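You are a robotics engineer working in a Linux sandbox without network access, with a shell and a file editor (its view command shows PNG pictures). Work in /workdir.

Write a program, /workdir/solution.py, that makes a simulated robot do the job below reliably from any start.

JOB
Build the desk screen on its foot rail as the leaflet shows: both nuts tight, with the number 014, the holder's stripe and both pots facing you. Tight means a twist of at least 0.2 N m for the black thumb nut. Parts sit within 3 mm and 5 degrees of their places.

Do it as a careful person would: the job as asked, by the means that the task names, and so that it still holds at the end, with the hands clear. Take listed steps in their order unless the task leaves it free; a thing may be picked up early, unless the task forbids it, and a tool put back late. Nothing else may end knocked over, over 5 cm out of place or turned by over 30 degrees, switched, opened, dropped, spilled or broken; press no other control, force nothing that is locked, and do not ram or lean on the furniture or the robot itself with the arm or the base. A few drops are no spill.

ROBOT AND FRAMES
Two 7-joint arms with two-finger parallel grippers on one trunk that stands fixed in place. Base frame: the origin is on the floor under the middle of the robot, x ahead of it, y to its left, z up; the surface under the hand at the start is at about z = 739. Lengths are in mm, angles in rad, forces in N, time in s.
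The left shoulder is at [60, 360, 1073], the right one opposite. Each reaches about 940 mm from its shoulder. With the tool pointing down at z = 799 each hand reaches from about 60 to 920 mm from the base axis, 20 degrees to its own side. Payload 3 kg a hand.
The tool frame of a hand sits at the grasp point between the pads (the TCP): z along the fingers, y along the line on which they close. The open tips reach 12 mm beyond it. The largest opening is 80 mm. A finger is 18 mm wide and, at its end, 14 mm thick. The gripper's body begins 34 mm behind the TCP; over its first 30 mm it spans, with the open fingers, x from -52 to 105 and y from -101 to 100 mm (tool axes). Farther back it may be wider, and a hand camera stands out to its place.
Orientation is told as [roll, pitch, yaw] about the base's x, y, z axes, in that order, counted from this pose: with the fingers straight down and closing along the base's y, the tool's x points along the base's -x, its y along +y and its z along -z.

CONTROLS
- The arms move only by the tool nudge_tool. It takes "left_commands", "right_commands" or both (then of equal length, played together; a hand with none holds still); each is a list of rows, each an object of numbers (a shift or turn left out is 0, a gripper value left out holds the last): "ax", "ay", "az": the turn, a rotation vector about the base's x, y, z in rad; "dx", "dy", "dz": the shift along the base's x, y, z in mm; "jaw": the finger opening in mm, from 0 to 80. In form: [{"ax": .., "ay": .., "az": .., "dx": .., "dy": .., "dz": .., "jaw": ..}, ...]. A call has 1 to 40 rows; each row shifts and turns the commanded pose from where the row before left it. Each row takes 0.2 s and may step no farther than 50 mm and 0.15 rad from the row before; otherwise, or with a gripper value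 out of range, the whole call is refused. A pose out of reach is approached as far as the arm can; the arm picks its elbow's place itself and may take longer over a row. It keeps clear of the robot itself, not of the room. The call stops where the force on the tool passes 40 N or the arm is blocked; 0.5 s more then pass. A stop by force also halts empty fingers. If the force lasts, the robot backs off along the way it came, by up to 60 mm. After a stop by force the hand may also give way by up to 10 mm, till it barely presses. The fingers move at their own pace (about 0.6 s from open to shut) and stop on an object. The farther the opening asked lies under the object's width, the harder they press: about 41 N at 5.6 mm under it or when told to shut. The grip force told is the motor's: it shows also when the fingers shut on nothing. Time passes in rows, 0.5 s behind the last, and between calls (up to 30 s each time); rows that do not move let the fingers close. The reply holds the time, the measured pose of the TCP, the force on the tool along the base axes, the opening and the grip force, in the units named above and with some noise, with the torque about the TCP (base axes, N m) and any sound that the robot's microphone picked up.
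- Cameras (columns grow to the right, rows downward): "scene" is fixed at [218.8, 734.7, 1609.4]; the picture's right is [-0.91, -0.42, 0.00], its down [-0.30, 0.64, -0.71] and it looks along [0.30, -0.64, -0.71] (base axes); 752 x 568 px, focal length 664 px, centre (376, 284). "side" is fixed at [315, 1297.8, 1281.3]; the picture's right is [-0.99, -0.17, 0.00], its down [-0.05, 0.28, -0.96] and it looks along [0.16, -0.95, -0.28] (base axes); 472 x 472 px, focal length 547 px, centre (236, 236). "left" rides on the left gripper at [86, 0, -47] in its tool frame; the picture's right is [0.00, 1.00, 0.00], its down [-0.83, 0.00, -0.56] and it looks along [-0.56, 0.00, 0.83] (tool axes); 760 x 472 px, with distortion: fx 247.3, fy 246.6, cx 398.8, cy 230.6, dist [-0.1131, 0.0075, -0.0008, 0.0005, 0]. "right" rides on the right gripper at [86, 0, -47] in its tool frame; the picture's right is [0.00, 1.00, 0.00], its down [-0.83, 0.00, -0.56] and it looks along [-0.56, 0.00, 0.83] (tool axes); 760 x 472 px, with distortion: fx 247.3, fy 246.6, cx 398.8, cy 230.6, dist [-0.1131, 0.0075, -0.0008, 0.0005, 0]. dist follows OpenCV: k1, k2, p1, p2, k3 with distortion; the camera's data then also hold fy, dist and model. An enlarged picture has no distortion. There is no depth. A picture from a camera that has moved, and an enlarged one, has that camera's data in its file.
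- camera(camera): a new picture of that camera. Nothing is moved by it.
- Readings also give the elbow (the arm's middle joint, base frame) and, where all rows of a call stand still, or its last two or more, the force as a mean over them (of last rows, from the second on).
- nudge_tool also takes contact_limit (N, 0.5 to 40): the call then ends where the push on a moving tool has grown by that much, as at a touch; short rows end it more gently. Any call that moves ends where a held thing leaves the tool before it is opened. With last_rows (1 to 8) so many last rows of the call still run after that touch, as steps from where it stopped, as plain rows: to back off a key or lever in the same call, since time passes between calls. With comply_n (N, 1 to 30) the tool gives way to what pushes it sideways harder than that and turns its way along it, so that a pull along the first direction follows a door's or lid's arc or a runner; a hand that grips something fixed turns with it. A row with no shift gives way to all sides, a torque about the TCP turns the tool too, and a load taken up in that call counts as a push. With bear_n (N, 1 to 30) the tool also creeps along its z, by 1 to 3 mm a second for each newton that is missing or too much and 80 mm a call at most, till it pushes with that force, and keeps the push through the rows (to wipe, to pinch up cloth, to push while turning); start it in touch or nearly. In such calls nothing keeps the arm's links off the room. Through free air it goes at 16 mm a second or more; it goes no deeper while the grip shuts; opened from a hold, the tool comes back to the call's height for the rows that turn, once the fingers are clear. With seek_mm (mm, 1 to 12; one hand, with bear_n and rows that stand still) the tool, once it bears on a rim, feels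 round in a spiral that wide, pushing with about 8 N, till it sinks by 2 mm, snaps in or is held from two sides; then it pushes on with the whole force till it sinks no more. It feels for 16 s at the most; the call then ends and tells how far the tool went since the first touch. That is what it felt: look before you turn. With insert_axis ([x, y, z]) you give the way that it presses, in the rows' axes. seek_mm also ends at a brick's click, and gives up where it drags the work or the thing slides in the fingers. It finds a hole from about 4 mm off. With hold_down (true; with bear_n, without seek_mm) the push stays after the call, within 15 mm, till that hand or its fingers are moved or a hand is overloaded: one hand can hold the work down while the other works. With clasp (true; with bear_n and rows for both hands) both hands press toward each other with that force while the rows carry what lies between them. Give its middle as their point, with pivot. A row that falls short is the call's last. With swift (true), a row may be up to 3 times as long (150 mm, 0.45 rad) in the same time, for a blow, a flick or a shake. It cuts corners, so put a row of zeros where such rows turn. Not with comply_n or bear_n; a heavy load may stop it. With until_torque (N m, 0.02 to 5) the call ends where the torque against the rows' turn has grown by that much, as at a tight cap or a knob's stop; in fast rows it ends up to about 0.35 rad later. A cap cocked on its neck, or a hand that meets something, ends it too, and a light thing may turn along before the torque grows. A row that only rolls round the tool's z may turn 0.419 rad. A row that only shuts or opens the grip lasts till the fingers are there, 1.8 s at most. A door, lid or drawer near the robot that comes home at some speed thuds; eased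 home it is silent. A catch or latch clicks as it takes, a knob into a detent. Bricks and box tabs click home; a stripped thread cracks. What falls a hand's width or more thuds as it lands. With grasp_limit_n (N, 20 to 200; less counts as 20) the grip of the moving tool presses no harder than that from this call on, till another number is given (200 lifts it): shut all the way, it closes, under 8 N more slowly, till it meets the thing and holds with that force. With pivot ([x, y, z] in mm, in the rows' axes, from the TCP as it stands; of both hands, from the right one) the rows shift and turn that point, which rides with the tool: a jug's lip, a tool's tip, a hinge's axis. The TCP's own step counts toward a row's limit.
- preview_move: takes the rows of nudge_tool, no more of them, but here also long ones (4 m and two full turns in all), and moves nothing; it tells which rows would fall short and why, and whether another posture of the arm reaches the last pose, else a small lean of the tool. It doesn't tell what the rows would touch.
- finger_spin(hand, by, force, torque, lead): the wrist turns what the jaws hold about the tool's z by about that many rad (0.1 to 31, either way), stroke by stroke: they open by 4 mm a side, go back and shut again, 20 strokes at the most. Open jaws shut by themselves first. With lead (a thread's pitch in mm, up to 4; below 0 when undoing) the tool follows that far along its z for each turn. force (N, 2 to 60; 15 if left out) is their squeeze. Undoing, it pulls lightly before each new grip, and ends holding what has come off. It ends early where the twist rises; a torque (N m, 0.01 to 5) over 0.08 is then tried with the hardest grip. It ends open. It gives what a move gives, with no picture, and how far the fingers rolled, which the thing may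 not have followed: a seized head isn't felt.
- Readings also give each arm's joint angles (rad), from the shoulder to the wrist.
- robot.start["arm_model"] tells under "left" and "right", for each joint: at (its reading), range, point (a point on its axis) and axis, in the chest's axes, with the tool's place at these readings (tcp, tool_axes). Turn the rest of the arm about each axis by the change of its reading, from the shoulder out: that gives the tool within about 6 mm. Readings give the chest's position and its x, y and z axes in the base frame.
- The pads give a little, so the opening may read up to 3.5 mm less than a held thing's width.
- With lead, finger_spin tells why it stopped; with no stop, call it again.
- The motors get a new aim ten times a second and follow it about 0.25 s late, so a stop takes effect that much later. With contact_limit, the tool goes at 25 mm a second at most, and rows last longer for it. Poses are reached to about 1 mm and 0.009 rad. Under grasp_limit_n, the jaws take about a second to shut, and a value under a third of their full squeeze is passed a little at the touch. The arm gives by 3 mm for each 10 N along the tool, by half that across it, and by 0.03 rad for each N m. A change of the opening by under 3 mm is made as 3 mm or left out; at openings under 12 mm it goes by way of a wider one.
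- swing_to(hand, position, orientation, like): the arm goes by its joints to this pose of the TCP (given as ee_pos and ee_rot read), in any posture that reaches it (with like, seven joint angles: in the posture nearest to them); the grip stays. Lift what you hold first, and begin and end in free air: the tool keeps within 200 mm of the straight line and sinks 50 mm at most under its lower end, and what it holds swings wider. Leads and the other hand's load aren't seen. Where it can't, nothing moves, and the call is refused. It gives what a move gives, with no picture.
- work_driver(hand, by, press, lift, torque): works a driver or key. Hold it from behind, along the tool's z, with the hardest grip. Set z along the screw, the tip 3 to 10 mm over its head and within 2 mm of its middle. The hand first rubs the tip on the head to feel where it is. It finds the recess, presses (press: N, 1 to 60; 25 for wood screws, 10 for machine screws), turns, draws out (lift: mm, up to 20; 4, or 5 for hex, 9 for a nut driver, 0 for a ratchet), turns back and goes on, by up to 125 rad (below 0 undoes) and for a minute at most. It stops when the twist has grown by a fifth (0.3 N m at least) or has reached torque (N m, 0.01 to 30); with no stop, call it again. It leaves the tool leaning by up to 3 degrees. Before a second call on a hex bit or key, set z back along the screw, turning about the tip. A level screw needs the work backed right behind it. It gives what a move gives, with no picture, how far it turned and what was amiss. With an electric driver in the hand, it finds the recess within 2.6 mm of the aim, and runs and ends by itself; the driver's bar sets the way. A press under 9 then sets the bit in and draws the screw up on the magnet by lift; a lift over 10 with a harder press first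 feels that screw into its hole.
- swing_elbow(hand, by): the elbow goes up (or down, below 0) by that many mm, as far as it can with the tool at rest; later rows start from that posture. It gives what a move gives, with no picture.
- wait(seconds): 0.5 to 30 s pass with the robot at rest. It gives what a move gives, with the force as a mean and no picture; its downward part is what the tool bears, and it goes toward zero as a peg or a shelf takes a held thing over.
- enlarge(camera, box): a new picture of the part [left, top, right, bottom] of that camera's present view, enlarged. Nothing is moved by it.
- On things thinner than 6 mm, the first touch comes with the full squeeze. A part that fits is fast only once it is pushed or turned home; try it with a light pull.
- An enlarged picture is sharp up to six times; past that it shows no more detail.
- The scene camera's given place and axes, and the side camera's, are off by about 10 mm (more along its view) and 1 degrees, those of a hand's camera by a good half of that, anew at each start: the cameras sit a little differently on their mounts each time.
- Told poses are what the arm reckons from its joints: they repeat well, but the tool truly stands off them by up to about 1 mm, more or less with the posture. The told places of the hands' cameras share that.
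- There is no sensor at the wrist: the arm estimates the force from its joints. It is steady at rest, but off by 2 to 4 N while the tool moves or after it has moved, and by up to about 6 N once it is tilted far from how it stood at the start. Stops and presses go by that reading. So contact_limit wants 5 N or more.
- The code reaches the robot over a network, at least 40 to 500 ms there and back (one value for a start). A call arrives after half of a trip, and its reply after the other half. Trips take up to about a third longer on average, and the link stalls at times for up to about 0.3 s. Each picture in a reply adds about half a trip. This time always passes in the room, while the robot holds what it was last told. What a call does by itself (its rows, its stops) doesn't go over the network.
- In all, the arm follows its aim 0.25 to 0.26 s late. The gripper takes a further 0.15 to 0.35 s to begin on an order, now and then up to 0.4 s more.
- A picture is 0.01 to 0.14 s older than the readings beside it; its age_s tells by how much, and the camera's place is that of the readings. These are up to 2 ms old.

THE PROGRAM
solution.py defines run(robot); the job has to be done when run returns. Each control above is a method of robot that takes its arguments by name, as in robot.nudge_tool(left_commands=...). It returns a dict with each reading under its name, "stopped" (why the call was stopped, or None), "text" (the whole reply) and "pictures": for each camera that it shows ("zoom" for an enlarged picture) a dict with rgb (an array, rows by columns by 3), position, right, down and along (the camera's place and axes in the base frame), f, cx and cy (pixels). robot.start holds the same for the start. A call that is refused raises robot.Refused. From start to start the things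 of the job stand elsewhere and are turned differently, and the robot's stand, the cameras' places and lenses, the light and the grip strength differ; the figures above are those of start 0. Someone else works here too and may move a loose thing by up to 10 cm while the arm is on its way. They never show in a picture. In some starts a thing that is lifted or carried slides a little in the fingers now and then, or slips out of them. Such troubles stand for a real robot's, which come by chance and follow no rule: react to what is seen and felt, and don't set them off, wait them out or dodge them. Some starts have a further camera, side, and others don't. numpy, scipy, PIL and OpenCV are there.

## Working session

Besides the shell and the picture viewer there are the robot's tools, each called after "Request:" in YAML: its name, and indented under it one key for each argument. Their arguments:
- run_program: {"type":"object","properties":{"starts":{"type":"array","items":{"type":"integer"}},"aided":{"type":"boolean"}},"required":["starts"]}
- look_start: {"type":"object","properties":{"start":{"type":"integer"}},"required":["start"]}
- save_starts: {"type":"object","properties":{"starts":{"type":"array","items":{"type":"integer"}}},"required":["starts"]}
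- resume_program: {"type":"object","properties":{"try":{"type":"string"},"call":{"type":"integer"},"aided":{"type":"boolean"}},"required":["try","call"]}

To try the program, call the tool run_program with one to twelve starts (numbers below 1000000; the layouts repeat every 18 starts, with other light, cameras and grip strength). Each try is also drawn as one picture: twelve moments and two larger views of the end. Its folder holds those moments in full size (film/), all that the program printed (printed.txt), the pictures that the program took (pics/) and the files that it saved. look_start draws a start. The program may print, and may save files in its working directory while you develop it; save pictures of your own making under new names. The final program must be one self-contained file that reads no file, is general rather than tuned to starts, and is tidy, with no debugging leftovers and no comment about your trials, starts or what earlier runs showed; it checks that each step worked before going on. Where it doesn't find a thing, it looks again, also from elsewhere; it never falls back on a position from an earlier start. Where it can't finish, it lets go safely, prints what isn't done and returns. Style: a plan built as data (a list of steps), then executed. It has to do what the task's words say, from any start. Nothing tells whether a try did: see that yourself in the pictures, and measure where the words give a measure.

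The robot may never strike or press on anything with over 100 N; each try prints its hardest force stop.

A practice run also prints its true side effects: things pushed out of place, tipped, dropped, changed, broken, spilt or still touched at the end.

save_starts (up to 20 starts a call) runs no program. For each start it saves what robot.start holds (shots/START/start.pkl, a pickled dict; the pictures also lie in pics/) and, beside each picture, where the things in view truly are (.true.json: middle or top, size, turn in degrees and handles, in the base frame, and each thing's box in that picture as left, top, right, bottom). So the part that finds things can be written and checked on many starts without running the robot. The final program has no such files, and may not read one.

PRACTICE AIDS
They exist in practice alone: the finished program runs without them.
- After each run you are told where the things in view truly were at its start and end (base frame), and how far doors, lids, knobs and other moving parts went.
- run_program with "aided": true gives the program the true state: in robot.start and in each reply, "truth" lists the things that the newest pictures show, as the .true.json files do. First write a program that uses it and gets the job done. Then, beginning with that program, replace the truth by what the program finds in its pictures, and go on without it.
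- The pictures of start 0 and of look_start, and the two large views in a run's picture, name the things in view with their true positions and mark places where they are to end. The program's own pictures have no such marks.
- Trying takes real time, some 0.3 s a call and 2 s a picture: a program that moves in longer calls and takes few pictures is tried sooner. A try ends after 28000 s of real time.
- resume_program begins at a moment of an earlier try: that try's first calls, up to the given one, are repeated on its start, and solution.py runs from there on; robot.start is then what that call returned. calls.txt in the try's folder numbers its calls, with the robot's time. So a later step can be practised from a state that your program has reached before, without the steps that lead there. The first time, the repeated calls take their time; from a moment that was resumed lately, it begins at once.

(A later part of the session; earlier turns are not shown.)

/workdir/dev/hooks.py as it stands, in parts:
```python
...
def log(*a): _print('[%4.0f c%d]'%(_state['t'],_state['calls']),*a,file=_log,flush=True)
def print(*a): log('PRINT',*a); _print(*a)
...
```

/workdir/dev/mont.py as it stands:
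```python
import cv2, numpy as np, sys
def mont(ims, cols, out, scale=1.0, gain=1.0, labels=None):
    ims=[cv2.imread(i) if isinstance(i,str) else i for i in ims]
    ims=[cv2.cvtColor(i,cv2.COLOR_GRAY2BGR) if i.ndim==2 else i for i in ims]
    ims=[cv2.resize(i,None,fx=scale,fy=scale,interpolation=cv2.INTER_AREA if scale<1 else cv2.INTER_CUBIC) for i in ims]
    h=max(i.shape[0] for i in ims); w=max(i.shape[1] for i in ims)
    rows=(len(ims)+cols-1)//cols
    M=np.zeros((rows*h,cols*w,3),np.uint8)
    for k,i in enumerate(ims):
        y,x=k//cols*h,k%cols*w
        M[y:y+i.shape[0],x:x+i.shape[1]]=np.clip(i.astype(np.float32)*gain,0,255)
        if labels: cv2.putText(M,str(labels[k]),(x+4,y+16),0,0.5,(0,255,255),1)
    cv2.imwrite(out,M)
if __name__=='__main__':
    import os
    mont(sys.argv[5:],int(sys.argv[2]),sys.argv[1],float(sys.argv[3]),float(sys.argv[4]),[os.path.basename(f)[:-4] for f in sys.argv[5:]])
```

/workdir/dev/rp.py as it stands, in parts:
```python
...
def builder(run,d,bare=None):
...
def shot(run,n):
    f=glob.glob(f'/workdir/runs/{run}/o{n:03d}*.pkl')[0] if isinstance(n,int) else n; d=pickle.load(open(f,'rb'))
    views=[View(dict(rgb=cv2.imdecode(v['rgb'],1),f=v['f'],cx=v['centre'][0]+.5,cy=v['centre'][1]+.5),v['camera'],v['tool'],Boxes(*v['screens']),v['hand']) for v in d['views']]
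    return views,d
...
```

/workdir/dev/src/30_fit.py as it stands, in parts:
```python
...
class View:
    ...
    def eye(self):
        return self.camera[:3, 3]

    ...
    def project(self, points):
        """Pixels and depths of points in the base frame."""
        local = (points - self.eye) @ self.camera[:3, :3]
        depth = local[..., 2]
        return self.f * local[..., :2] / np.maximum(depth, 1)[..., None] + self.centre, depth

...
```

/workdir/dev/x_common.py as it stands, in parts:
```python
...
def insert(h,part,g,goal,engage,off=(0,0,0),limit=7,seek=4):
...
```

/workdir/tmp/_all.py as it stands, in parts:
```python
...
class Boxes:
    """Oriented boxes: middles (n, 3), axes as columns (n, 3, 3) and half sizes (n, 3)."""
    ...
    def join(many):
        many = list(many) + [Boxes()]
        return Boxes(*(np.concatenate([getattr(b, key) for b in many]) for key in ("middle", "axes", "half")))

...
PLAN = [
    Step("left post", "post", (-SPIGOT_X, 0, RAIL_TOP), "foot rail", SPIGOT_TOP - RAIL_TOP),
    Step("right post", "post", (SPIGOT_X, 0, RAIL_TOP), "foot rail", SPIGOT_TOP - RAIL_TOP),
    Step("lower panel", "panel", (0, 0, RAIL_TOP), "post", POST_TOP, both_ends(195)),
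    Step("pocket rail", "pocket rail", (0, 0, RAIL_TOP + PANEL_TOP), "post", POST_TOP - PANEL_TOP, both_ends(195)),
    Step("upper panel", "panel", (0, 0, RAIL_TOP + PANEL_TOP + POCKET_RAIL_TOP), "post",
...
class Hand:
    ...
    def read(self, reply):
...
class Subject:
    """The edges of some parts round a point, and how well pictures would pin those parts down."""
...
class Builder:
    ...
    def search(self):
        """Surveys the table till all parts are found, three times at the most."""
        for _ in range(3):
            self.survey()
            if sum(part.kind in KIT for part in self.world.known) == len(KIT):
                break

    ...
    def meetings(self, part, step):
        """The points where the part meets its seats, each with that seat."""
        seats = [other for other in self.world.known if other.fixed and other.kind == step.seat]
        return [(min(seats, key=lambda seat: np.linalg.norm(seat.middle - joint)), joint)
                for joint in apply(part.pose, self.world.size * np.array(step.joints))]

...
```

```bash
cd /workdir; cat dev/hooks.py
```

```text
# dev hooks: logging and overlays
import time, pickle, os, traceback
np.set_printoptions(precision=1,suppress=True,linewidth=220)
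_log=open('log.txt','w'); _state=dict(n=0,t=0.0,calls=0,t0=time.time(),views=[],b=None)
_print=print
def log(*a): _print('[%4.0f c%d]'%(_state['t'],_state['calls']),*a,file=_log,flush=True)
def print(*a): log('PRINT',*a); _print(*a)
def _delta(A,B):
    D=inverse(A)@B; return np.r_[D[:3,3],rotvec(D[:3,:3])*1000]
_NAMES={'post':'grooved post','panel':'cloth panel','nut':'black thumb nut','holder':'blue number holder','tile 0':'figure zero tile','tile 1':'figure one tile','tile 4':'figure four tile','cup':'green pen cup','caddy':'orange clip caddy'}
def _err(p,T=None):
    T=p.pose if T is None else T; tr=[t for v in _state['views'][-3:] for t in getattr(v,'truth',None) or [] if t['name']==_NAMES.get(p.kind,p.kind) and 'centre' in t]
    if T is None or not tr: return ''
    c=apply(T,p.shape.hull.middle[0]); t=min(tr[::-1],key=lambda t:np.linalg.norm(c-t['centre'])//60)
    tilt=np.degrees(np.arccos(np.clip(T[2,2],-1,1))); yaw=np.degrees(np.arctan2(T[1,0],T[0,0])); per=180 if p.kind in ('post','panel','top rail') else 360
    dy=0 if p.kind=='nut' or abs(T[2,0])>.9 else (yaw-t['yaw']+per/2)%per-per/2; e=np.r_[c-t['centre'],dy,tilt-t['tilt']]
    return ('err' if np.abs(e).max()<2.6 else 'ERR')+'(%.1f %.1f %.1f|%.0f %.0f)'%tuple(e)
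def _overlay(views,items,tag):
    ims=[]
    for v in views:
        im=np.clip(v.rgb[...,::-1]*1.4,0,255).astype(np.uint8).copy()
        for k,(shape,T) in enumerate(items):
            if T is None: continue
            q,_,seen=shape.outline(apply(inverse(T),v.eye),shape.edges); Q=apply(T,q[seen]); Q=Q[~v.screens.hide(v.eye,Q)]
            px,d=v.project(Q)
            for u,w in px[v.shows(px,d)]: cv2.circle(im,(int(u*16),int(w*16)),8,[(255,255,0),(255,0,255),(0,0,255)][k%3],-1,cv2.LINE_AA,4)
        ims.append(cv2.resize(im,(760,472)))
    if not ims: return ''
    ims+=[0*ims[0]]*(-len(ims)%min(3,len(ims)))
    name='o%03d_%s.jpg'%(_state['n'],tag.replace(' ','')); _state['n']+=1
    cv2.imwrite(name,np.vstack([np.hstack(ims[i:i+3]) for i in range(0,len(ims),3)])); 
    b=_state['b']
    pickle.dump(dict(views=[dict(rgb=cv2.imencode('.jpg',v.rgb,[1,95,cv2.IMWRITE_JPEG_SAMPLING_FACTOR,cv2.IMWRITE_JPEG_SAMPLING_FACTOR_444])[1],f=v.f,centre=v.centre,camera=getattr(v,'camera0',v.camera),tool=v.tool,hand=v.hand,truth=getattr(v,'truth',None),screens=(v.screens.middle,v.screens.axes,v.screens.half)) for v in views],world=_state.get('before'),after=_world(b)),open(name[:-4]+'.pkl','wb'))
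    return name[:4]
def _world(b):
    w=b.world
    return dict(size=w.size,table=w.table,greys=w.greys,leaf=(w.leaflets.middle,w.leaflets.axes,w.leaflets.half),parts=[(p.kind,p.pose,p.merit,p.fixed) for p in w.parts],
      hands=[(h.mount,h.pose,w.parts.index(h.load) if h.load else None,h.grip,h.grasp,h.jaw,h.joints,h.width) for h in b.hands])
def _wrap(cls,name):
    def deco(f):
        old=getattr(cls,name); setattr(cls,name,lambda *a,**k:f(old,*a,**k))
    return deco
class _Robot:
    def __init__(s,r): s.r=r; s.start=r.start; s.Refused=r.Refused
    def __getattr__(s,k):
        def call(**a):
            _state['calls']+=1
            try: out=getattr(s.r,k)(**a)
            except s.Refused as e: log('REFUSED',k,str(e)[:200]); raise
            if out.get('truth'): _state['truth']=out['truth']
            t=_state['t']; _state['t']=out.get('t',t)
            if k=='swing_to':
                e=np.abs(np.array(out[a['hand']+'_joint angles'])-a['like']).max()
                if e>0.12 or VERB: log('   swing',a['hand'],'dt %.1f err %.2f'%(_state['t']-t,e))
            extra=[l for l in out['text'].split('\n') if l and not l.startswith(('left_','right_','chest','t:','stopped','hardest','stops so','left joints','right joints','truth'))] if k not in('enlarge','camera','wait') else []
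            if out.get('stopped') or extra:
                h='left' if 'left_commands' in a or a.get('hand')=='left' else 'right'
                log('   stop',k,h,str(out.get('stopped'))[:90],'F',np.array(out[h+'_ft_force']),'M',np.array(out[h+'_torque'])*1000,'w',out[h+'_gripper_width'],' '.join(extra)[:200])
            return out
        return call
VERB=False
_search_pose=search_pose
def search_pose(shape,T,views,*a,**k):
    f=_search_pose(shape,T,views,*a,**k); _state['fit']=f; _state['fitviews']=views
    log('   search merit %.2f n %d'%(f.merit,f.samples),_delta(T@pose(shape.middle),f.pose@pose(shape.middle)),*[_err(p,f.pose) for p in _state['b'].world.parts if p.shape is shape][:1]); return f
@_wrap(Hand,'read')
def _(old,s,r):
    old(s,r); s.force,s.torque=np.array(r[s.name+'_ft_force']),np.array(r[s.name+'_torque'])
@_wrap(Hand,'snap')
def _(old,s,box):
    v=old(s,box); v.camera0=v.camera; v.truth=_state.pop('truth',None); _state['views'].append(v); return v
@_wrap(Builder,'survey')
def _(old,s):
    _state['b']=s; _state['before']=_world(s); old(s); w=s.world
    n=_overlay([v for v in _state['views'] if v.f<460][-14:],[(p.shape,p.pose) for p in w.known],'survey'); _state['views']=[]
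    log('survey',n,'size %.3f table %.1f'%(w.size,w.table),[h.calibrated for h in s.hands],' '.join('%s%s%.0f%s'%(p.kind[:2]+p.kind[-1],'!' if p.pose is None else ':',100*p.merit,'' if p.pose is None else p.middle[:2].round().astype(int)) for p in w.parts if not p.fixed))
@_wrap(Finder,'study')
def _(old,s,part,first,*a):
    f=old(s,part,first,*a); _state['studies'].append((f,part,first,s.survey)); return f
@_wrap(Builder,'inspect')
def _(old,s,*a):
    _state['before']=_world(s); _state['views']=[]; _state['studies']=[]; _state['shifts']=[]
    try: return old(s,*a)
    finally:
        for _,g in itertools.groupby(_state['studies'],key=lambda x:id(x[3])):
            g=list(g); f,part,first,sv=max(g,key=lambda x:x[0].evidence); T=f.pose
            log('  confirm' if len(a)>1 else '  study',part.kind,'merit %.2f'%f.merit,*(['ev',*['%.0f'%x[0].evidence for x in g]] if len(g)>1 else []),_delta(first@pose(part.shape.middle),T@pose(part.shape.middle)),'low %.1f'%(lowest(part.shape,T)-sv.table),_err(part,T),_overlay(sv.views,[(part.shape,T)],'study '+part.kind))
@_wrap(View,'shift')
def _(old,s,step):
    _state['shifts'].append(step); return old(s,step)
@_wrap(Builder,'sight')
def _(old,s,hand,step=None):
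    _state['before']=_world(s); _state['shifts']=[]; part=hand.load; r=-1
    try: r=old(s,hand,step); return r
    finally: log('  sight off %.1f'%r,_err(part),'shifts',*_state['shifts'],_overlay(_state['fitviews'],[(part.shape,_state['fit'].pose)]+[(p.shape,p.pose) for p in s.world.known if step and p.fixed and p.kind==step.seat],'sight '+part.kind))
@_wrap(Builder,'hangs_back')
def _(old,s,hand,step,before):
    _state['before']=_world(s); r=old(s,hand,step,before); log('  hangs_back %.1f'%r,_overlay([before]+_state['fitviews'],[(hand.load.shape,_state['fit'].pose)],'hang '+hand.load.kind)); return r
@_wrap(Builder,'nut_height')
def _(old,s,hand,nut,*a):
    _state['before']=_world(s); r=-99
    try: r=old(s,hand,nut,*a); return r
    finally: log('  nut height %.1f'%r,_overlay(_state['fitviews'],[(nut.shape,_state['fit'].pose)],'height nut'))
@_wrap(Builder,'twist')
def _(old,s,hand):
    old(s,hand); log('  twist',hand.torque*1000)
@_wrap(Builder,'take')
def _(old,s,hand,part,n):
    _state['before']=_world(s); _state['fit']=None
    try: old(s,hand,part,n)
    finally: log('  took w %.1f'%hand.width,'F',hand.force,_overlay(_state['fitviews'],[(part.shape,_state['fit'].pose)],'pre '+part.kind) if _state['fit'] else '')
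@_wrap(Builder,'bring')
def _(old,s,hand,goal,**k):
    part=hand.load; r=old(s,hand,goal,**k); log('   bring',r,_delta(goal,part.pose),'F',hand.force,'M',(hand.torque*1000).round()); return r
@_wrap(Builder,'slide_in')
def _(old,s,hand,step,goal):
    part=hand.load; r=old(s,hand,step,goal); log('  slide_in',r,_delta(goal,part.pose)); return r
@_wrap(Builder,'screw')
def _(old,s,hand,step,goal):
    part=hand.load
    try: return old(s,hand,step,goal)
    finally: log('  screwed: tcp over goal %.1f'%(hand.pose[2,3]-goal[2,3]),'M',hand.torque*1000)
@_wrap(Builder,'carry_out')
def _(old,s,c,step):
    g=s.planner.grips(c.part); a,b=c.part.pose@g.tools[c.grip],c.goal@g.tools[c.grip]
    tilt=lambda T:np.degrees(np.arccos(np.clip(-T[2,2],-1,1)))
    log('CARRY %s: %s from %s %s w%.1f tilt %.0f>%.0f at %s cost %.1f %s'%(step.name,c.part.kind,c.part.middle.round(),c.hand.name,g.widths[c.grip],tilt(a),tilt(b),g.tools[c.grip][:3,3].round(),c.cost,'SEAT' if c.seats else 'HANDOVER at %s to %s'%(apply(c.goal,c.part.shape.middle).round(),g.tools[c.next_grip][:3,3].round()) if c.next_grip is not None else 'to %s up %s'%(c.goal[:2,3].round(),c.goal[2,:3].round())))
    return old(s,c,step)
@_wrap(Builder,'next_move')
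def _(old,s,step,tidy):
    pickle.dump((_world(s),s.world.bare if s.world.bare is None else np.packbits(s.world.bare)),open('state%d.pkl'%_state['calls'],'wb')); log('MOVE',step.name,'real %.0f cpu %.0f'%(time.time()-_state['t0'],time.process_time())); return old(s,step,tidy)
@_wrap(Builder,'drag')
def _(old,s,part):
    a=part.middle; log('DRAG',part.kind,a.round()); old(s,part); log('  dragged by',part.pose is not None and (part.middle-a).round())
@_wrap(Planner,'way')
def _(old,s,hand,goal,*a):
    r=old(s,hand,goal,*a); k=(hand.name,goal.tobytes())
    if r is None: log('  NOWAY',hand.name,hand.aim[:3,3].round(),goal[:3,3].round())
    elif _state.get('way',(0,))[0]==k and _state['calls']-_state['way'][2]<3: log('  REPLAN',hand.name,hand.joints*10,_state['way'][1]*10)
    if r: _state['way']=k,r[0][1],_state['calls']
    return r
@_wrap(Planner,'cornered')
def _(old,s,hand):
    r=old(s,hand)
    if r: log('  CORNERED',hand.name,hand.aim[:3,3].round(),hand.joints*10,hand.entry[:3,3].round())
    return r
DROP={}; _rng=np.random.default_rng()
@_wrap(Builder,'pick')
def _(old,s,c):
    old(s,c); h=c.hand
    if _rng.random()<DROP.pop(c.part.kind,0):
        for _ in range(50):
            T=shifted(twisted(h.aim,h.aim[:3,3],_rng.normal(size=3)*(.15,.15,.4)),np.r_[_rng.normal(size=2)*45,_rng.uniform(20,130)])
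            path=np.array([between(shifted(h.aim,20*Z),T,k) for k in (.3,.6,1)]); q,room=h.chain.solve(path,np.tile(h.joints,(3,1)),10)
            if room.min()>.1 and s.planner._clearance(h,path,q,s.planner._around(h),OPEN).min()>12:
                log('TESTDROP',c.part.kind,T[:3,3].round()); h.move(shifted(h.aim,20*Z),T); h.set_jaw(80); h.set_jaw(0); s.check_hold(h); break
_run=run
STOP_AFTER=None; RESUME=None
def run(robot):
    robot=_Robot(robot)
    if STOP_AFTER: 
        old=Builder.perform; Builder.perform=lambda s,step: PLAN.index(step)<STOP_AFTER and old(s,step)
    if RESUME:
        name,call=RESUME; now=robot.start; robot.start=pickle.load(open(f'/workdir/runs/{name}/first.pkl','rb')); _state['calls']=call
        d,bare=pickle.load(open(f'/workdir/runs/{name}/state{call}.pkl','rb')); survey=Builder.survey
        def restore(s):
            Builder.survey=survey; _state['b']=s; w=s.world; s.surveys=1
            w.size,w.table,w.greys,w.leaflets=d['size'],d['table'],d['greys'],Boxes(*d['leaf']); w.bare=np.unpackbits(bare)[:CELLS.prod()].reshape(CELLS)>0
            w.parts=[Part(k,shape_of(k,w.size),T,m,f) for k,T,m,f in d['parts']]; w.foot=w.parts[0]
            for h,(mount,_,load,grip,grasp,jaw,_,_) in zip(s.hands,d['hands']):
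                h.read(now); h.aim,h.mount,h.calibrated,h.grip,h.grasp,h.jaw=h.pose,mount,True,grip,grasp,jaw; h.load=None if load is None else w.parts[load]
        Builder.survey=restore
    pickle.dump({k:({c:{**p,'rgb':np.zeros(p['rgb'].shape[:2]+(0,),np.uint8)} for c,p in v.items()} if k=='pictures' else v) for k,v in robot.start.items()},open('first.pkl','wb'))
    try: _run(robot)
    except Exception: log(traceback.format_exc()); _print('CRASH',traceback.format_exc()[-400:])
    log('END real %.0f cpu %.0f'%(time.time()-_state['t0'],time.process_time()))
    if _state['b']: pickle.dump(_world(_state['b']),open('final.pkl','wb'))
```

```bash
cd /workdir; cat > dev/wide.py <<'E'
import glob,re,sys
for f in sorted(glob.glob('runs/0[23]*_start*/log.txt')):
    if f.split('/')[1][:3]<sys.argv[1]: continue
    L=open(f).read().split('\n'); kind=''
    for i,l in enumerate(L):
        m=re.search(r'CARRY [^:]*: (.*?) from',l)
        if m: kind=m.group(1)
        if 'sight off' in l:
            j=i; S=[]
            while 'search merit' in L[j-1]: j-=1; S.insert(0,L[j])
            if len(S)>=2 and (len(S)==3 or float(l.split('off')[1].split()[0])>12):
                def p(s):
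                    m=re.search(r'merit (\S+) n (\d+) \[(.*)\]',s); v=[float(x) for x in m.group(3).split()]
                    return '%s/%s(%.0f %.0f|%.0f)'%(m.group(1)[1:],m.group(2),v[0],v[2],v[4])
                print(f.split('/')[1].replace('start',''),l.split()[-1],kind,' '.join(map(p,S)),'off',l.split('off')[1].split()[0])
E
python3 dev/wide.py 028 | wc -l; python3 dev/wide.py 028 | awk '$NF>7 || $NF<0' | head -90
```

```text
0Traceback (most recent call last):
  File "/workdir/dev/wide.py", line 15, in <module>
    print(f.split('/')[1].replace('start',''),l.split()[-1],kind,' '.join(map(p,S)),'off',l.split('off')[1].split()[0])
                                                                 ~~~~~~~~^^^^^^^^^^
  File "/workdir/dev/wide.py", line 13, in p
    m=re.search(r'merit (\S+) n (\d+) \[(.*)\]',s); v=[float(x) for x in m.group(3).split()]
                                                       ~~~~~^^^
ValueError: could not convert string to float: '-30.6]'
Traceback (most recent call last):
  File "/workdir/dev/wide.py", line 15, in <module>
    print(f.split('/')[1].replace('start',''),l.split()[-1],kind,' '.join(map(p,S)),'off',l.split('off')[1].split()[0])
                                                                 ~~~~~~~~^^^^^^^^^^
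  File "/workdir/dev/wide.py", line 13, in p
    m=re.search(r'merit (\S+) n (\d+) \[(.*)\]',s); v=[float(x) for x in m.group(3).split()]
                                                       ~~~~~^^^
ValueError: could not convert string to float: '-30.6]'
```

```bash
cd /workdir; sed -i 's/\\\[(\.\*)\\\]/\\[(.*?)\\]/' dev/wide.py; python3 dev/wide.py 028 | wc -l; cat runs/0{28,29,30,31,32,33,34}*/log.txt | grep -c "sight off";  python3 dev/wide.py 028 | awk '$NF>7 || $NF<0' | head -90
```

```text
83
1167
028_22 o006 post .44/1702(1 -5|5) .60/1794(1 -17|6) off 17.4
029_40 o075 tile 4 .47/498(12 2|-18) .48/516(12 2|-22) .48/526(12 3|-37) off 13.2
029_43 o086 tile 4 .43/622(0 -0|16) .43/631(0 -0|23) .44/676(12 -1|-63) off 13.4
030_38 o048 holder .24/1370(-12 -0|4) .41/1337(1 0|2) .62/925(-57 0|3) off 57.0
030_41 o015 holder .54/2026(0 -7|-11) .53/2029(0 -7|-11) .54/2029(0 -7|-11) off 8.1
032_50 o003 post .41/1782(-0 -0|4) .66/1973(-0 -19|4) off 18.8
032_57 o028 top rail .17/463(-0 1|4) .17/463(0 1|4) .29/992(-1 -69|-3) off 69.9
032_57 o034 top rail .29/1016(-1 16|110) .35/1681(1 -38|-67) .56/462(-3 -165|179) off 208.1
032_57 o035 top rail .46/1267(5 -24|-26) .38/1386(3 7|-76) .60/843(10 -88|-88) off 109.5
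032_57 o036 top rail .47/697(2 -6|2) .47/683(5 -7|10) .47/627(1 -6|8) off 8.5
032_57 o043 top rail .51/1298(-1 -5|-86) .53/1297(-1 -5|-86) .53/1297(-1 -5|-86) off 26.0
033_67 o003 post .43/1173(0 1|1) .56/1045(0 -13|-3) off 13.1
033_68 o066 tile 4 .47/518(0 1|-3) .78/567(0 -14|-3) off 14.5
034_85 o075 tile 4 .45/514(-4 -11|61) .83/541(-4 -22|67) off 24.6
034_87 o015 panel .50/563(3 2|-8) .47/577(-6 1|5) .47/577(-6 1|5) off 8.2
034_87 o018 panel .15/575(4 -0|12) .43/689(10 -0|-165) .46/772(31 -96|-164) off 135.4
034_87 o019 panel .31/555(3 -2|-1) .33/562(1 -3|0) .73/245(-0 98|-2) off 98.1
034_87 o020 panel .48/569(0 2|-14) .48/565(0 2|-14) .48/567(0 2|-14) off 7.5
034_87 o022 panel .53/573(-9 -1|183) .53/573(-10 -1|183) .53/573(-10 -1|183) off 42.7
034_87 o031 panel .53/543(4 2|-7) .53/543(4 2|-7) .50/904(8 -99|7) off 101.0
034_87 o032 panel .28/845(4 -2|-4) .29/823(28 0|6) .58/267(-0 93|14) off 96.4
034_87 o033 panel .48/633(-8 7|-61) .47/635(-8 7|-60) .42/957(29 -101|-2) off 105.3
```

```bash
cd /workdir; cat dev/src/55_subject*; grep -n "def viewpoints" -A48 dev/src/60_plan*; grep -n "def snap" -A50 dev/src/40_arm*; cat dev/src/26_steps*
```

```text
# ---------------------------------------------------------------- what a picture is worth

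class Subject:
    """The edges of some parts round a point, and how well pictures would pin those parts down."""

    def __init__(self, parts, point, radius, screens):
        self.pieces = []
        for part in parts:
            edges = part.shape.edges[np.linalg.norm(apply(part.pose, part.shape.edges[:, :3]) - point, axis=1) < radius]
            others = Boxes.join([screens] + [other.opaque for other in parts if other is not part])
            self.pieces += [(part, thinned(edges, 100), others)] * (len(edges) > 1)
        self.points = np.concatenate([apply(part.pose, edges[:, :3]) for part, edges, _ in self.pieces])
        self.front = parts[0].pose[:3, 1] * (parts[0].kind in MARKED)

    def insight(self, camera):
        """For each part, the inverse covariance of its shift and its turn (in mm at its rim) after one picture."""
        eye, result = camera[:3, 3], []
        for part, edges, others in self.pieces:
            points, _, seen = part.shape.outline(apply(inverse(part.pose), eye), edges)
            points = apply(part.pose, points)
            (x, y, z), lever, sight = apply(inverse(camera), points).T, points - points.mean(0), points.mean(0) - eye
            seen &= (np.abs(x) < z) & (y > -0.75 * z) & (y < 0.75 * z - np.minimum(np.abs(x), 0.45 * z))
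            seen &= ~others.hide(eye, points)
            across = unit(np.cross(edges[:, 3:6] @ part.pose[:3, :3].T, points - eye))
            slope = np.c_[across, np.cross(lever, across) / np.linalg.norm(lever, axis=1).max()][seen]
            slope /= 0.5 + z[seen, None] / 400
            doubt = np.linalg.inv(slope.T @ slope + np.eye(6) / 10 ** 2) + 0.3 ** 2 * np.eye(6)
            doubt[:3, :3] += np.outer(sight, sight) * 0.007 ** 2
            result.append(np.linalg.inv(doubt))
        return np.array(result)

    def worth(self, cameras, earlier):
        """How good each camera's picture would be beside those of the earlier cameras."""
        def sharpness(insights):
            return -2 * np.log(np.linalg.inv(insights).diagonal(axis1=-2, axis2=-1)).mean((1, 2))
        insights = np.array([self.insight(camera) for camera in cameras])
        worth = sharpness(insights + sum(map(self.insight, earlier))) + 0.2 * sharpness(insights)
        sights = unit(self.points.mean(0) - cameras[:, :3, 3])
        facing = np.maximum(sights @ self.front, -0.6 * sights @ self.front)
        for camera in earlier:
            sight = unit(self.points.mean(0) - camera[:3, 3])
            worth -= 5 * np.maximum(sights @ sight - 0.7, 0)
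            facing = np.maximum(facing, max(sight @ self.front, -0.6 * sight @ self.front))
        return np.where(sharpness(insights) > -6, worth + 2.5 * facing, -np.inf)
348:    def viewpoints(self, hand, subject, earlier):
349-        """Tool poses from which the hand's camera adds the most to the earlier views of the subject, the best first."""
350-        tools, yaws = [], np.arange(-7, 9) * np.pi / 8
351-        for yaw, dip, distance in itertools.product(yaws, np.linspace(0.15, 1.2, 5), (190, 270, 370, 500)):
352-            R, sight = pointing(yaw, min(0, dip - 0.75)), distance * turn(yaw * Z) @ turn(dip * Y) @ X
353-            tools.append(pose(subject.points.mean(0) - sight - R @ hand.mount[:3, 3], R))
354-        tools = np.array(tools)
355-        joints, room = hand.chain.reach(tools)
356-        free = (room > 0.15) & (self._clearance(hand, tools, joints, self._around(hand), OPEN) > 24)
357-        if not free.any():
358-            return []
359-        tools, joints = tools[free], joints[free]
360-        score = subject.worth(tools @ hand.mount, [view.camera for view in earlier])
361-        score += self.random.uniform(0, 0.1, len(tools))
362-        score -= 0.12 * np.abs(joints - hand.joints).max(1) + self._failures(hand, tools, 60)
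363-        return tools[np.argsort(-score)[:np.isfinite(score).sum()]]
194:    def snap(self, box):
195-        picture = self.robot.enlarge(camera=self.name, box=[int(v) for v in box])["pictures"]["zoom"]
196-        self.pose = self.told_camera(picture) @ inverse(self.told_mount)
197-        own = hand_boxes(self.width)[:8].grown(1.0).at(self.pose)
198-        return View(picture, self.pose @ self.mount, self.pose, own, int(self.name == "right"))
199-
200-    def look(self, points, border=20.0):
201-        """An enlarged view that takes in the points and a border (mm) round them."""
202-        points = np.concatenate([points + k * border * way for way in (X, Y, Z) for k in SIDES])
203-        size = np.array(self.lens["rgb"].shape[1::-1])
204-        pixels = np.clip(self.pixels(points, self.pose), 0, size)
205-        extent = size * np.clip((np.ptp(pixels, axis=0) / size).max(), 1 / 6, 0.7)
206-        corner = np.clip((pixels.min(0) + pixels.max(0) - extent) / 2, 0, size - extent)
207-        return self.snap(np.r_[corner, corner + extent])
208-
209-    def calibrate(self):
210-        """Finds how the camera truly sits on the hand, from the open fingers in its view."""
211-        if self.calibrated:
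212-            return
213-        fingers = finger_lines(OPEN)
214-        ends = apply(self.pose, fingers.edges[:, :3])
215-        views = [self.look(half, 14) for half in np.split(ends, 2)]
216-        for view in views:
217-            view.screens, tool = Boxes(), view.tool
218-        shifts = np.mgrid[-14:15:3.5, -14:15:3.5, -30:31:5].reshape(3, -1).T
219-        shifts = shifts[np.argsort(np.linalg.norm(shifts * (1, 1, 0.5), axis=1))] @ views[0].camera[:3, :3].T
220-        best = Fit(tool)
221-        for batch in np.array_split(shifts, 12):
222-            fits = [fit_pose(fingers, tool, views, 2.5, (12, 12, 12, 0.001, 0.001, 0.001), start=shifted(tool, shift))
223-                    for shift in batch]
224-            fits = [fit_pose(fingers, tool, views, 1.5, (12, 12, 12, 0.02, 0.01, 0.02), start=fit.pose)
225-                    for fit in sorted(fits, key=lambda fit: -fit.support)[:4]]
226-            best = max(best, *fits, key=lambda fit: fit.support)
227-            if best.support > 0.8:
228-                break
229-        if best.support > 0.65:
230-            self.mount, self.calibrated = inverse(best.pose) @ tool @ self.mount, True
231-
232-
233-def move_together(goals):
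234-    """Moves both hands straight to their goals at once."""
235-    count = max(len(steps_along(hand.aim, [goal], 48, 0.145)) for hand, goal in goals.items())
236-    commands = {f"{hand.name}_commands":
237-                hand.rows([between(hand.aim, goal, min(1, (k + 1) / count)) for k in range(count + 1)])
238-                for hand, goal in goals.items()}
239-    reply = next(iter(goals)).robot.nudge_tool(**commands)
240-    for hand, goal in goals.items():
241-        hand.read(reply)
242-        hand.arrived(goal)
# ---------------------------------------------------------------- the plan: the leaflet's steps in their order

@dataclass(frozen=True)
class Step:
    name: str
    kind: str     # the part that goes in
    place: tuple  # where it ends, from the middle of the foot rail's underside
    seat: str     # the part that takes it
    depth: float  # how far it slides down into or onto that part
    joints: tuple = ((0, 0, 0),)  # its points that meet the seat first
    ahead: float = 0.0  # how far in front of its place it comes down, till the joints nearly meet


def both_ends(x):
    return (-x, 0, 0), (x, 0, 0)


DECK = RAIL_TOP + POST_TOP + TOP_RAIL_TOP
PLAN = [
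    Step("left post", "post", (-SPIGOT_X, 0, RAIL_TOP), "foot rail", SPIGOT_TOP - RAIL_TOP),
    Step("right post", "post", (SPIGOT_X, 0, RAIL_TOP), "foot rail", SPIGOT_TOP - RAIL_TOP),
    Step("lower panel", "panel", (0, 0, RAIL_TOP), "post", POST_TOP, both_ends(195)),
    Step("pocket rail", "pocket rail", (0, 0, RAIL_TOP + PANEL_TOP), "post", POST_TOP - PANEL_TOP, both_ends(195)),
    Step("upper panel", "panel", (0, 0, RAIL_TOP + PANEL_TOP + POCKET_RAIL_TOP), "post",
         POST_TOP - PANEL_TOP - POCKET_RAIL_TOP, both_ends(195)),
    Step("top rail", "top rail", (0, 0, RAIL_TOP + POST_TOP), "post", STUD_TOP - POST_TOP, both_ends(SPIGOT_X)),
    Step("left nut", "nut", (-SPIGOT_X, 0, DECK), "top rail", STUD_TOP - POST_TOP - TOP_RAIL_TOP),
    Step("right nut", "nut", (SPIGOT_X, 0, DECK), "top rail", STUD_TOP - POST_TOP - TOP_RAIL_TOP),
    Step("holder", "holder", (0, 0, DECK), "top rail", PEG_LENGTH, ((0, 0, -PEG_LENGTH),)),
    *[Step(kind, kind, (x, 0, DECK + SLOT_FLOOR), "holder", HOLDER_TOP - SLOT_FLOOR) for kind, (x, _) in TILES.items()],
    *[Step(kind, kind, (x, -39.7, RAIL_TOP + PANEL_TOP + POCKET_TOP + 4 - top), "pocket rail", HOOK - 4,
           ((0, 28.3, top - HOOK),), ahead=9) for kind, (x, top, _) in POTS.items()],
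]
LAST_STEP = {step.kind: step for step in PLAN}
```

```bash
cd /workdir/dev; cat lib.py | head -20; grep -n "def pixels" -A14 src/40_arm*; cat > t1.py <<'E'
from rp import *
run='034_start87'
for n in (15,31):
    views,d=shot(run,n); b=builder(run,d['world']); h=[h for h in b.hands if h.load][0]; part=h.load
    step=PLAN[2]; m=b.meetings(part,step); m.sort(key=lambda it:h.side*it[1][1])
    for v,(seat,j) in zip(views,[m[0],m[0],m[1]]):
        s=Subject([part,seat],j,85,Boxes()); px,dep=v.project(s.points)
        print(n,'f',round(v.f),'centre',v.centre.round(),'px',px.min(0).round(),px.max(0).round(),'depth',dep.min().round(),dep.max().round(),'eye',v.eye.round(),'joint',j.round())
E
python3 t1.py
```

```text
import glob, json, os, sys, time, pickle
_src=''.join(open(f).read()+'\n\n' for f in sorted(glob.glob('/workdir/dev/src/*.py')))
open('/workdir/tmp/_all.py','w').write(_src)
exec(compile(_src,'/workdir/tmp/_all.py','exec'))
from mont import mont
np.set_printoptions(precision=2,suppress=True,linewidth=170)
def loadpic(f):
    d=json.load(open(f[:-4]+'.json')); d={k:(np.array(v) if isinstance(v,list) else v) for k,v in d.items()}
    d['rgb']=cv2.imread(f)[...,::-1].copy(); return d
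def told(d):
    A=np.column_stack([d['right'],d['down'],d['along']]); u,_,vt=np.linalg.svd(A); return pose(d['position'],u@vt)
def draw(view, items, gain=1.5, others=None, zoom=1):
    im=np.clip(view.rgb[...,::-1]*float(gain),0,255).astype(np.uint8).copy()
    if zoom!=1: im=cv2.resize(im,None,fx=zoom,fy=zoom,interpolation=cv2.INTER_CUBIC)
    for k,(shape,T) in enumerate(items):
        p,_,seen=shape.outline(apply(inverse(T),view.eye),shape.edges)
        P=apply(T,p[seen])
        if others is not None: P=P[~others.hide(view.eye,P)]
        px,d=view.project(P); ok=view.shows(px,d)
        col=[(0,0,255),(255,0,255),(255,255,0),(0,255,0),(255,80,0)][k%5]
186:    def pixels(self, points, tool):
187-        """Where points show in the camera's whole picture when the tool is there."""
188-        local = apply(inverse(tool @ self.mount), points)
189-        flat = local[:, :2] / np.maximum(local[:, 2:], 0.3 * np.linalg.norm(local, axis=1, keepdims=True))
190-        r2 = (flat ** 2).sum(1, keepdims=True)
191-        k1, k2 = self.lens["dist"][:2]
192-        return flat * (1 + k1 * r2 + k2 * r2 ** 2) * self.lens["f"] + (self.lens["cx"], self.lens["cy"])
193-
194-    def snap(self, box):
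195-        picture = self.robot.enlarge(camera=self.name, box=[int(v) for v in box])["pictures"]["zoom"]
196-        self.pose = self.told_camera(picture) @ inverse(self.told_mount)
197-        own = hand_boxes(self.width)[:8].grown(1.0).at(self.pose)
198-        return View(picture, self.pose @ self.mount, self.pose, own, int(self.name == "right"))
199-
200-    def look(self, points, border=20.0):
15 f 238 centre [392.  76.] px [371.  37.] [407. 295.] depth 125.0 243.0 eye [ 620. -278. 1076.] joint [ 619. -108. 1010.]
15 f 263 centre [428.  73.] px [337.  35.] [475. 306.] depth 144.0 221.0 eye [ 793. -176. 1027.] joint [ 619. -108. 1010.]
15 f 1043 centre [422. -49.] px [311.  43.] [467. 410.] depth 415.0 542.0 eye [ 397. -168. 1073.] joint [ 586.  294. 1010.]
31 f 239 centre [393.  76.] px [371.  36.] [407. 298.] depth 124.0 242.0 eye [ 619. -278. 1076.] joint [ 618. -109. 1011.]
31 f 257 centre [433.  71.] px [344.  34.] [478. 300.] depth 143.0 220.0 eye [ 791. -176. 1028.] joint [ 618. -109. 1011.]
31 f 1054 centre [420. -49.] px [309.  43.] [466. 413.] depth 416.0 542.0 eye [ 397. -168. 1074.] joint [ 586.  294. 1010.]
```

```bash
cd /workdir; cat > dev/hs.py <<'E'
import glob,re,sys,collections,numpy as np
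H=collections.defaultdict(list)
for f in sorted(glob.glob('runs/0[23]*_start*/log.txt')):
    if f.split('/')[1][:3]<sys.argv[1]: continue
    for l in open(f):
        m=re.search(r'CARRY [^:]*: (.*?) from',l)
        if m: kind=m.group(1)
        m=re.search(r'slide_in True \[(.*?)\]',l)
        if m and kind!='nut': H[kind.split()[0]].append((float(m.group(1).split()[2]),f.split('/')[1]))
for k,v in H.items():
    v.sort(); a=np.array([x for x,_ in v]); print(k,len(a),np.percentile(a,[0,5,50,95,100]).round(1),v[:3])
E
python3 dev/hs.py 028; dev/lg 030_start38 "MOVE holder" 24 | cut -c1-170; grep -n "^class Boxes" -A95 dev/src/10_geometry*
```

```text
post 139 [-2.  -0.   0.6  1.2  1.6] [(-2.0, '031_start56'), (-0.6, '030_start38'), (-0.5, '028_start22')]
panel 135 [-2.6  0.4  1.1  1.7  2.4] [(-2.6, '034_start87'), (-0.2, '028_start27'), (-0.1, '032_start66')]
pocket 67 [-0.7  0.4  1.1  1.9  2.4] [(-0.7, '033_start78'), (-0.1, '034_start85'), (0.0, '034_start89')]
top 66 [-103.7   -0.6   -0.     0.8    1.5] [(-103.7, '032_start57'), (-0.7, '028_start27'), (-0.7, '030_start36')]
holder 60 [-0.5 -0.3  0.4  0.9  1.5] [(-0.5, '034_start83'), (-0.4, '032_start65'), (-0.3, '032_start58')]
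tile 192 [-3.  -2.5  0.6  1.2  2.1] [(-3.0, '029_start43'), (-3.0, '029_start43'), (-2.9, '029_start40')]
caddy 53 [-1.  -0.8 -0.2  0.5  0.8] [(-1.0, '030_start46'), (-1.0, '034_start85'), (-0.9, '029_start42')]
cup 51 [-1.4 -1.2 -0.3  0.8  1.2] [(-1.4, '032_start62'), (-1.4, '034_start89'), (-1.3, '033_start68')]
[1441 c592] study holder merit 0.60 [-0.5 -0. 0.1 0. 4.6 0. ] low -0.0 err(-0.0 -0.1 -0.6|-0 0) o046
[1441 c592] CARRY holder: holder from [434. -286. 750.] right w14.7 tilt 23>68 at [-53. 7. 7.] cost 19.4 to [453. -15.] up [-1. 0. 0.]
[1464 c603] picked w 14.9 F [2.6 0.5 -1.6] o047
[1488 c619] sight off 57.0 err(1.1 -0.1 0.0|0 0) shifts o048
[1513 c620] right  19 touch F [0.1 -1.5 -0.1] M [250. 160. 240.] w 14.9 
[1515 c622] right None F [1.7 0.2 1.1] M [100. 230. 320.] w 38.8 right hand out of reach, approached as far as the arm can: row 3 (row 3: the arm would meet the robot's b
[1515 c622] PRINT holder: the right arm stopped: fell short
[1560 c655] survey o049 size 0.922 table 739.4 [True, True] cup:47[529 -503] cay:52[626 -399] hor:44[453 -8] ti4:37[334 203] ti0:32[352 146] ti1:32[369 93] pod:43[790 -18
[1584 c663] study holder merit 0.62 [0. 0.2 -0.2 -8.8 -0. -0. ] low 0.0 err(1.0 -0.4 -0.9|0 -0) o050
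[1584 c663] CARRY holder: holder from [453. -8. 800.] left w21.9 tilt 67>23 at [-21. 0. 17.] cost 8.8 SEAT
[1615 c679] picked w 22.0 F [-2.9 -0.1 -1.1] o051
[1636 c692] sight off 1.8 err(0.1 0.5 -0.0|-0 -2) shifts [-0.4 -0.1 0.9] [-0.1 0.9 0.2] [-0.5 0.7 -0.1] o052
[1650 c702] hangs_back 0.1 o053
[1652 c703] slide_in True [-0.1 0.2 0.6 0.2 -3. -3.9]
[1669 c715] confirm holder merit 0.76 [-0.1 -0.3 -0. -84.3 0.2 -1.9] low 221.9 ERR(-0.4 -0.3 -0.1|0 5) o054
[1680 c722] study tile 0 merit 0.59 ev 33 16 17 [0.9 0.2 0. 0. -0. -9.9] low 3.7 err(1.6 -0.8 0.1|-0 0) o055
[1680 c722] CARRY tile 0: tile 0 from [353. 145. 767.] right w6.0 tilt 0>0 at [0. 0. 40.] cost 3.7 SEAT
[1711 c738] picked w 5.6 F [0.9 -0.7 -3. ] o056
[1731 c752] sight off 1.3 err(0.1 -0.7 0.4|-0 0) shifts [-0.1 -0.4 0.3] [-2.2 1. 0.3] [-0.2 -0.7 1.3] o057
[1742 c761] hangs_back -0.1 o058
[1744 c762] slide_in True [0.1 0.2 0.9 2.6 -0.2 -1.9]
[1763 c774] confirm tile 0 merit 0.62 ev 27 19 20 [0.6 -0.2 0.5 -8. -4.1 -20. ] low 235.8 err(-0.4 -0.6 0.3|-1 1) o059
[1787 c786] study tile 1 merit 0.78 ev 37 9 [1. -0.1 0. 0. 0. -37.2] low 3.7 err(1.2 -0.8 0.1|-2 0) o060
[1787 c786] CARRY tile 1: tile 1 from [369. 92. 767.] left w6.0 tilt 0>0 at [0. 0. 40.] cost 3.5 SEAT
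70:class Boxes:
71-    """Oriented boxes: middles (n, 3), axes as columns (n, 3, 3) and half sizes (n, 3)."""
72-
73-    def __init__(self, middle=(), axes=(), half=()):
74-        self.middle = np.reshape(middle, (-1, 3)).astype(float)
75-        self.axes = np.reshape(axes, (-1, 3, 3)).astype(float)
76-        self.half = np.reshape(half, (-1, 3)).astype(float)
77-
78-    @staticmethod
79-    def spanning(corners):
80-        """Upright boxes from pairs of opposite corners."""
81-        corners = np.reshape(corners, (-1, 2, 3))
82-        return Boxes(corners.mean(1), [np.eye(3)] * len(corners), np.ptp(corners, axis=1) / 2)
83-
84-    @staticmethod
85-    def join(many):
86-        many = list(many) + [Boxes()]
87-        return Boxes(*(np.concatenate([getattr(b, key) for b in many]) for key in ("middle", "axes", "half")))
88-
89-    def __len__(self):
90-        return len(self.middle)
91-
92-    def __getitem__(self, which):
93-        return Boxes(self.middle[which], self.axes[which], self.half[which])
94-
95-    def at(self, T):
96-        """The boxes under a pose, or under each of many poses."""
97-        T = np.reshape(T, (-1, 4, 4))
98-        return Boxes(transformed(T, self.middle), T[:, None, :3, :3] @ self.axes, np.tile(self.half, (len(T), 1)))
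99-
100-    def grown(self, by):
101-        return Boxes(self.middle, self.axes, np.maximum(self.half + by, 0.01))
102-
103-    def corners(self):
104-        signs = np.array(list(itertools.product((-1, 1), repeat=3)))
105-        return self.middle[:, None] + np.einsum("bij,bkj->bki", self.axes, signs * self.half[:, None])
106-
107-    def contain(self, points):
108-        """For each point and box, whether the point is inside."""
109-        local = np.einsum("pbi,bij->pbj", points[:, None] - self.middle, self.axes)
110-        return (np.abs(local) <= self.half).all(-1)
111-
112-    def crossing(self, eye, points):
113-        """Where the rays from the eye (0) to the points (1) enter and leave each box."""
114-        start, half = np.einsum("bi,bij->jb", eye - self.middle, self.axes)[:, None], self.half.T[:, None]
115-        way = (points - eye) @ self.axes.transpose(2, 1, 0) + 1e-9
116-        a, b = (-half - start) / way, (half - start) / way
117-        return np.minimum(a, b).max(0), np.maximum(a, b).min(0)
118-
119-    def hide(self, eye, points):
120-        """Which points are hidden from the eye."""
121-        if not len(self) or not len(points):
122-            return np.zeros(len(points), bool)
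123-        enter, leave = self.crossing(eye, points)
124-        return ((enter < leave) & (enter < 1) & (leave > 0)).any(1)
125-
126-    def gaps(self, other, far=60.0):
127-        """For each box the gap to the nearest of the other boxes, by separating axes (at most far)."""
128-        result = np.full(len(self), far)
129-        if not len(self) or not len(other):
130-            return result
131-        if len(self) > 3000:
132-            return np.concatenate([self[k:k + 3000].gaps(other, far) for k in range(0, len(self), 3000)])
133-        offset = self.middle[:, None] - other.middle
134-        outside = np.abs(offset.transpose(1, 0, 2) @ other.axes).transpose(1, 0, 2) - other.half
135-        rough = np.linalg.norm(np.maximum(outside, 0), axis=-1) - np.linalg.norm(self.half, axis=1)[:, None]
136-        i, j = np.nonzero(rough < far)
137-        A, B = self.axes[i].transpose(0, 2, 1), other.axes[j].transpose(0, 2, 1)
138-        mixed = np.cross(A[:, :, None], B[:, None]).reshape(-1, 9, 3)
139-        tests = unit(np.concatenate([A, B, mixed], 1))
140-        gap = np.abs(tests @ offset[i, j][:, :, None])[..., 0]
141-        gap -= (np.abs(tests @ self.axes[i]) * self.half[i][:, None]).sum(-1)
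142-        gap -= (np.abs(tests @ other.axes[j]) * other.half[j][:, None]).sum(-1)
143-        gap[np.linalg.norm(tests, axis=-1) < 0.5] = -1e9
144-        np.minimum.at(result, i, gap.max(1, initial=-1e9))
145-        return result
```

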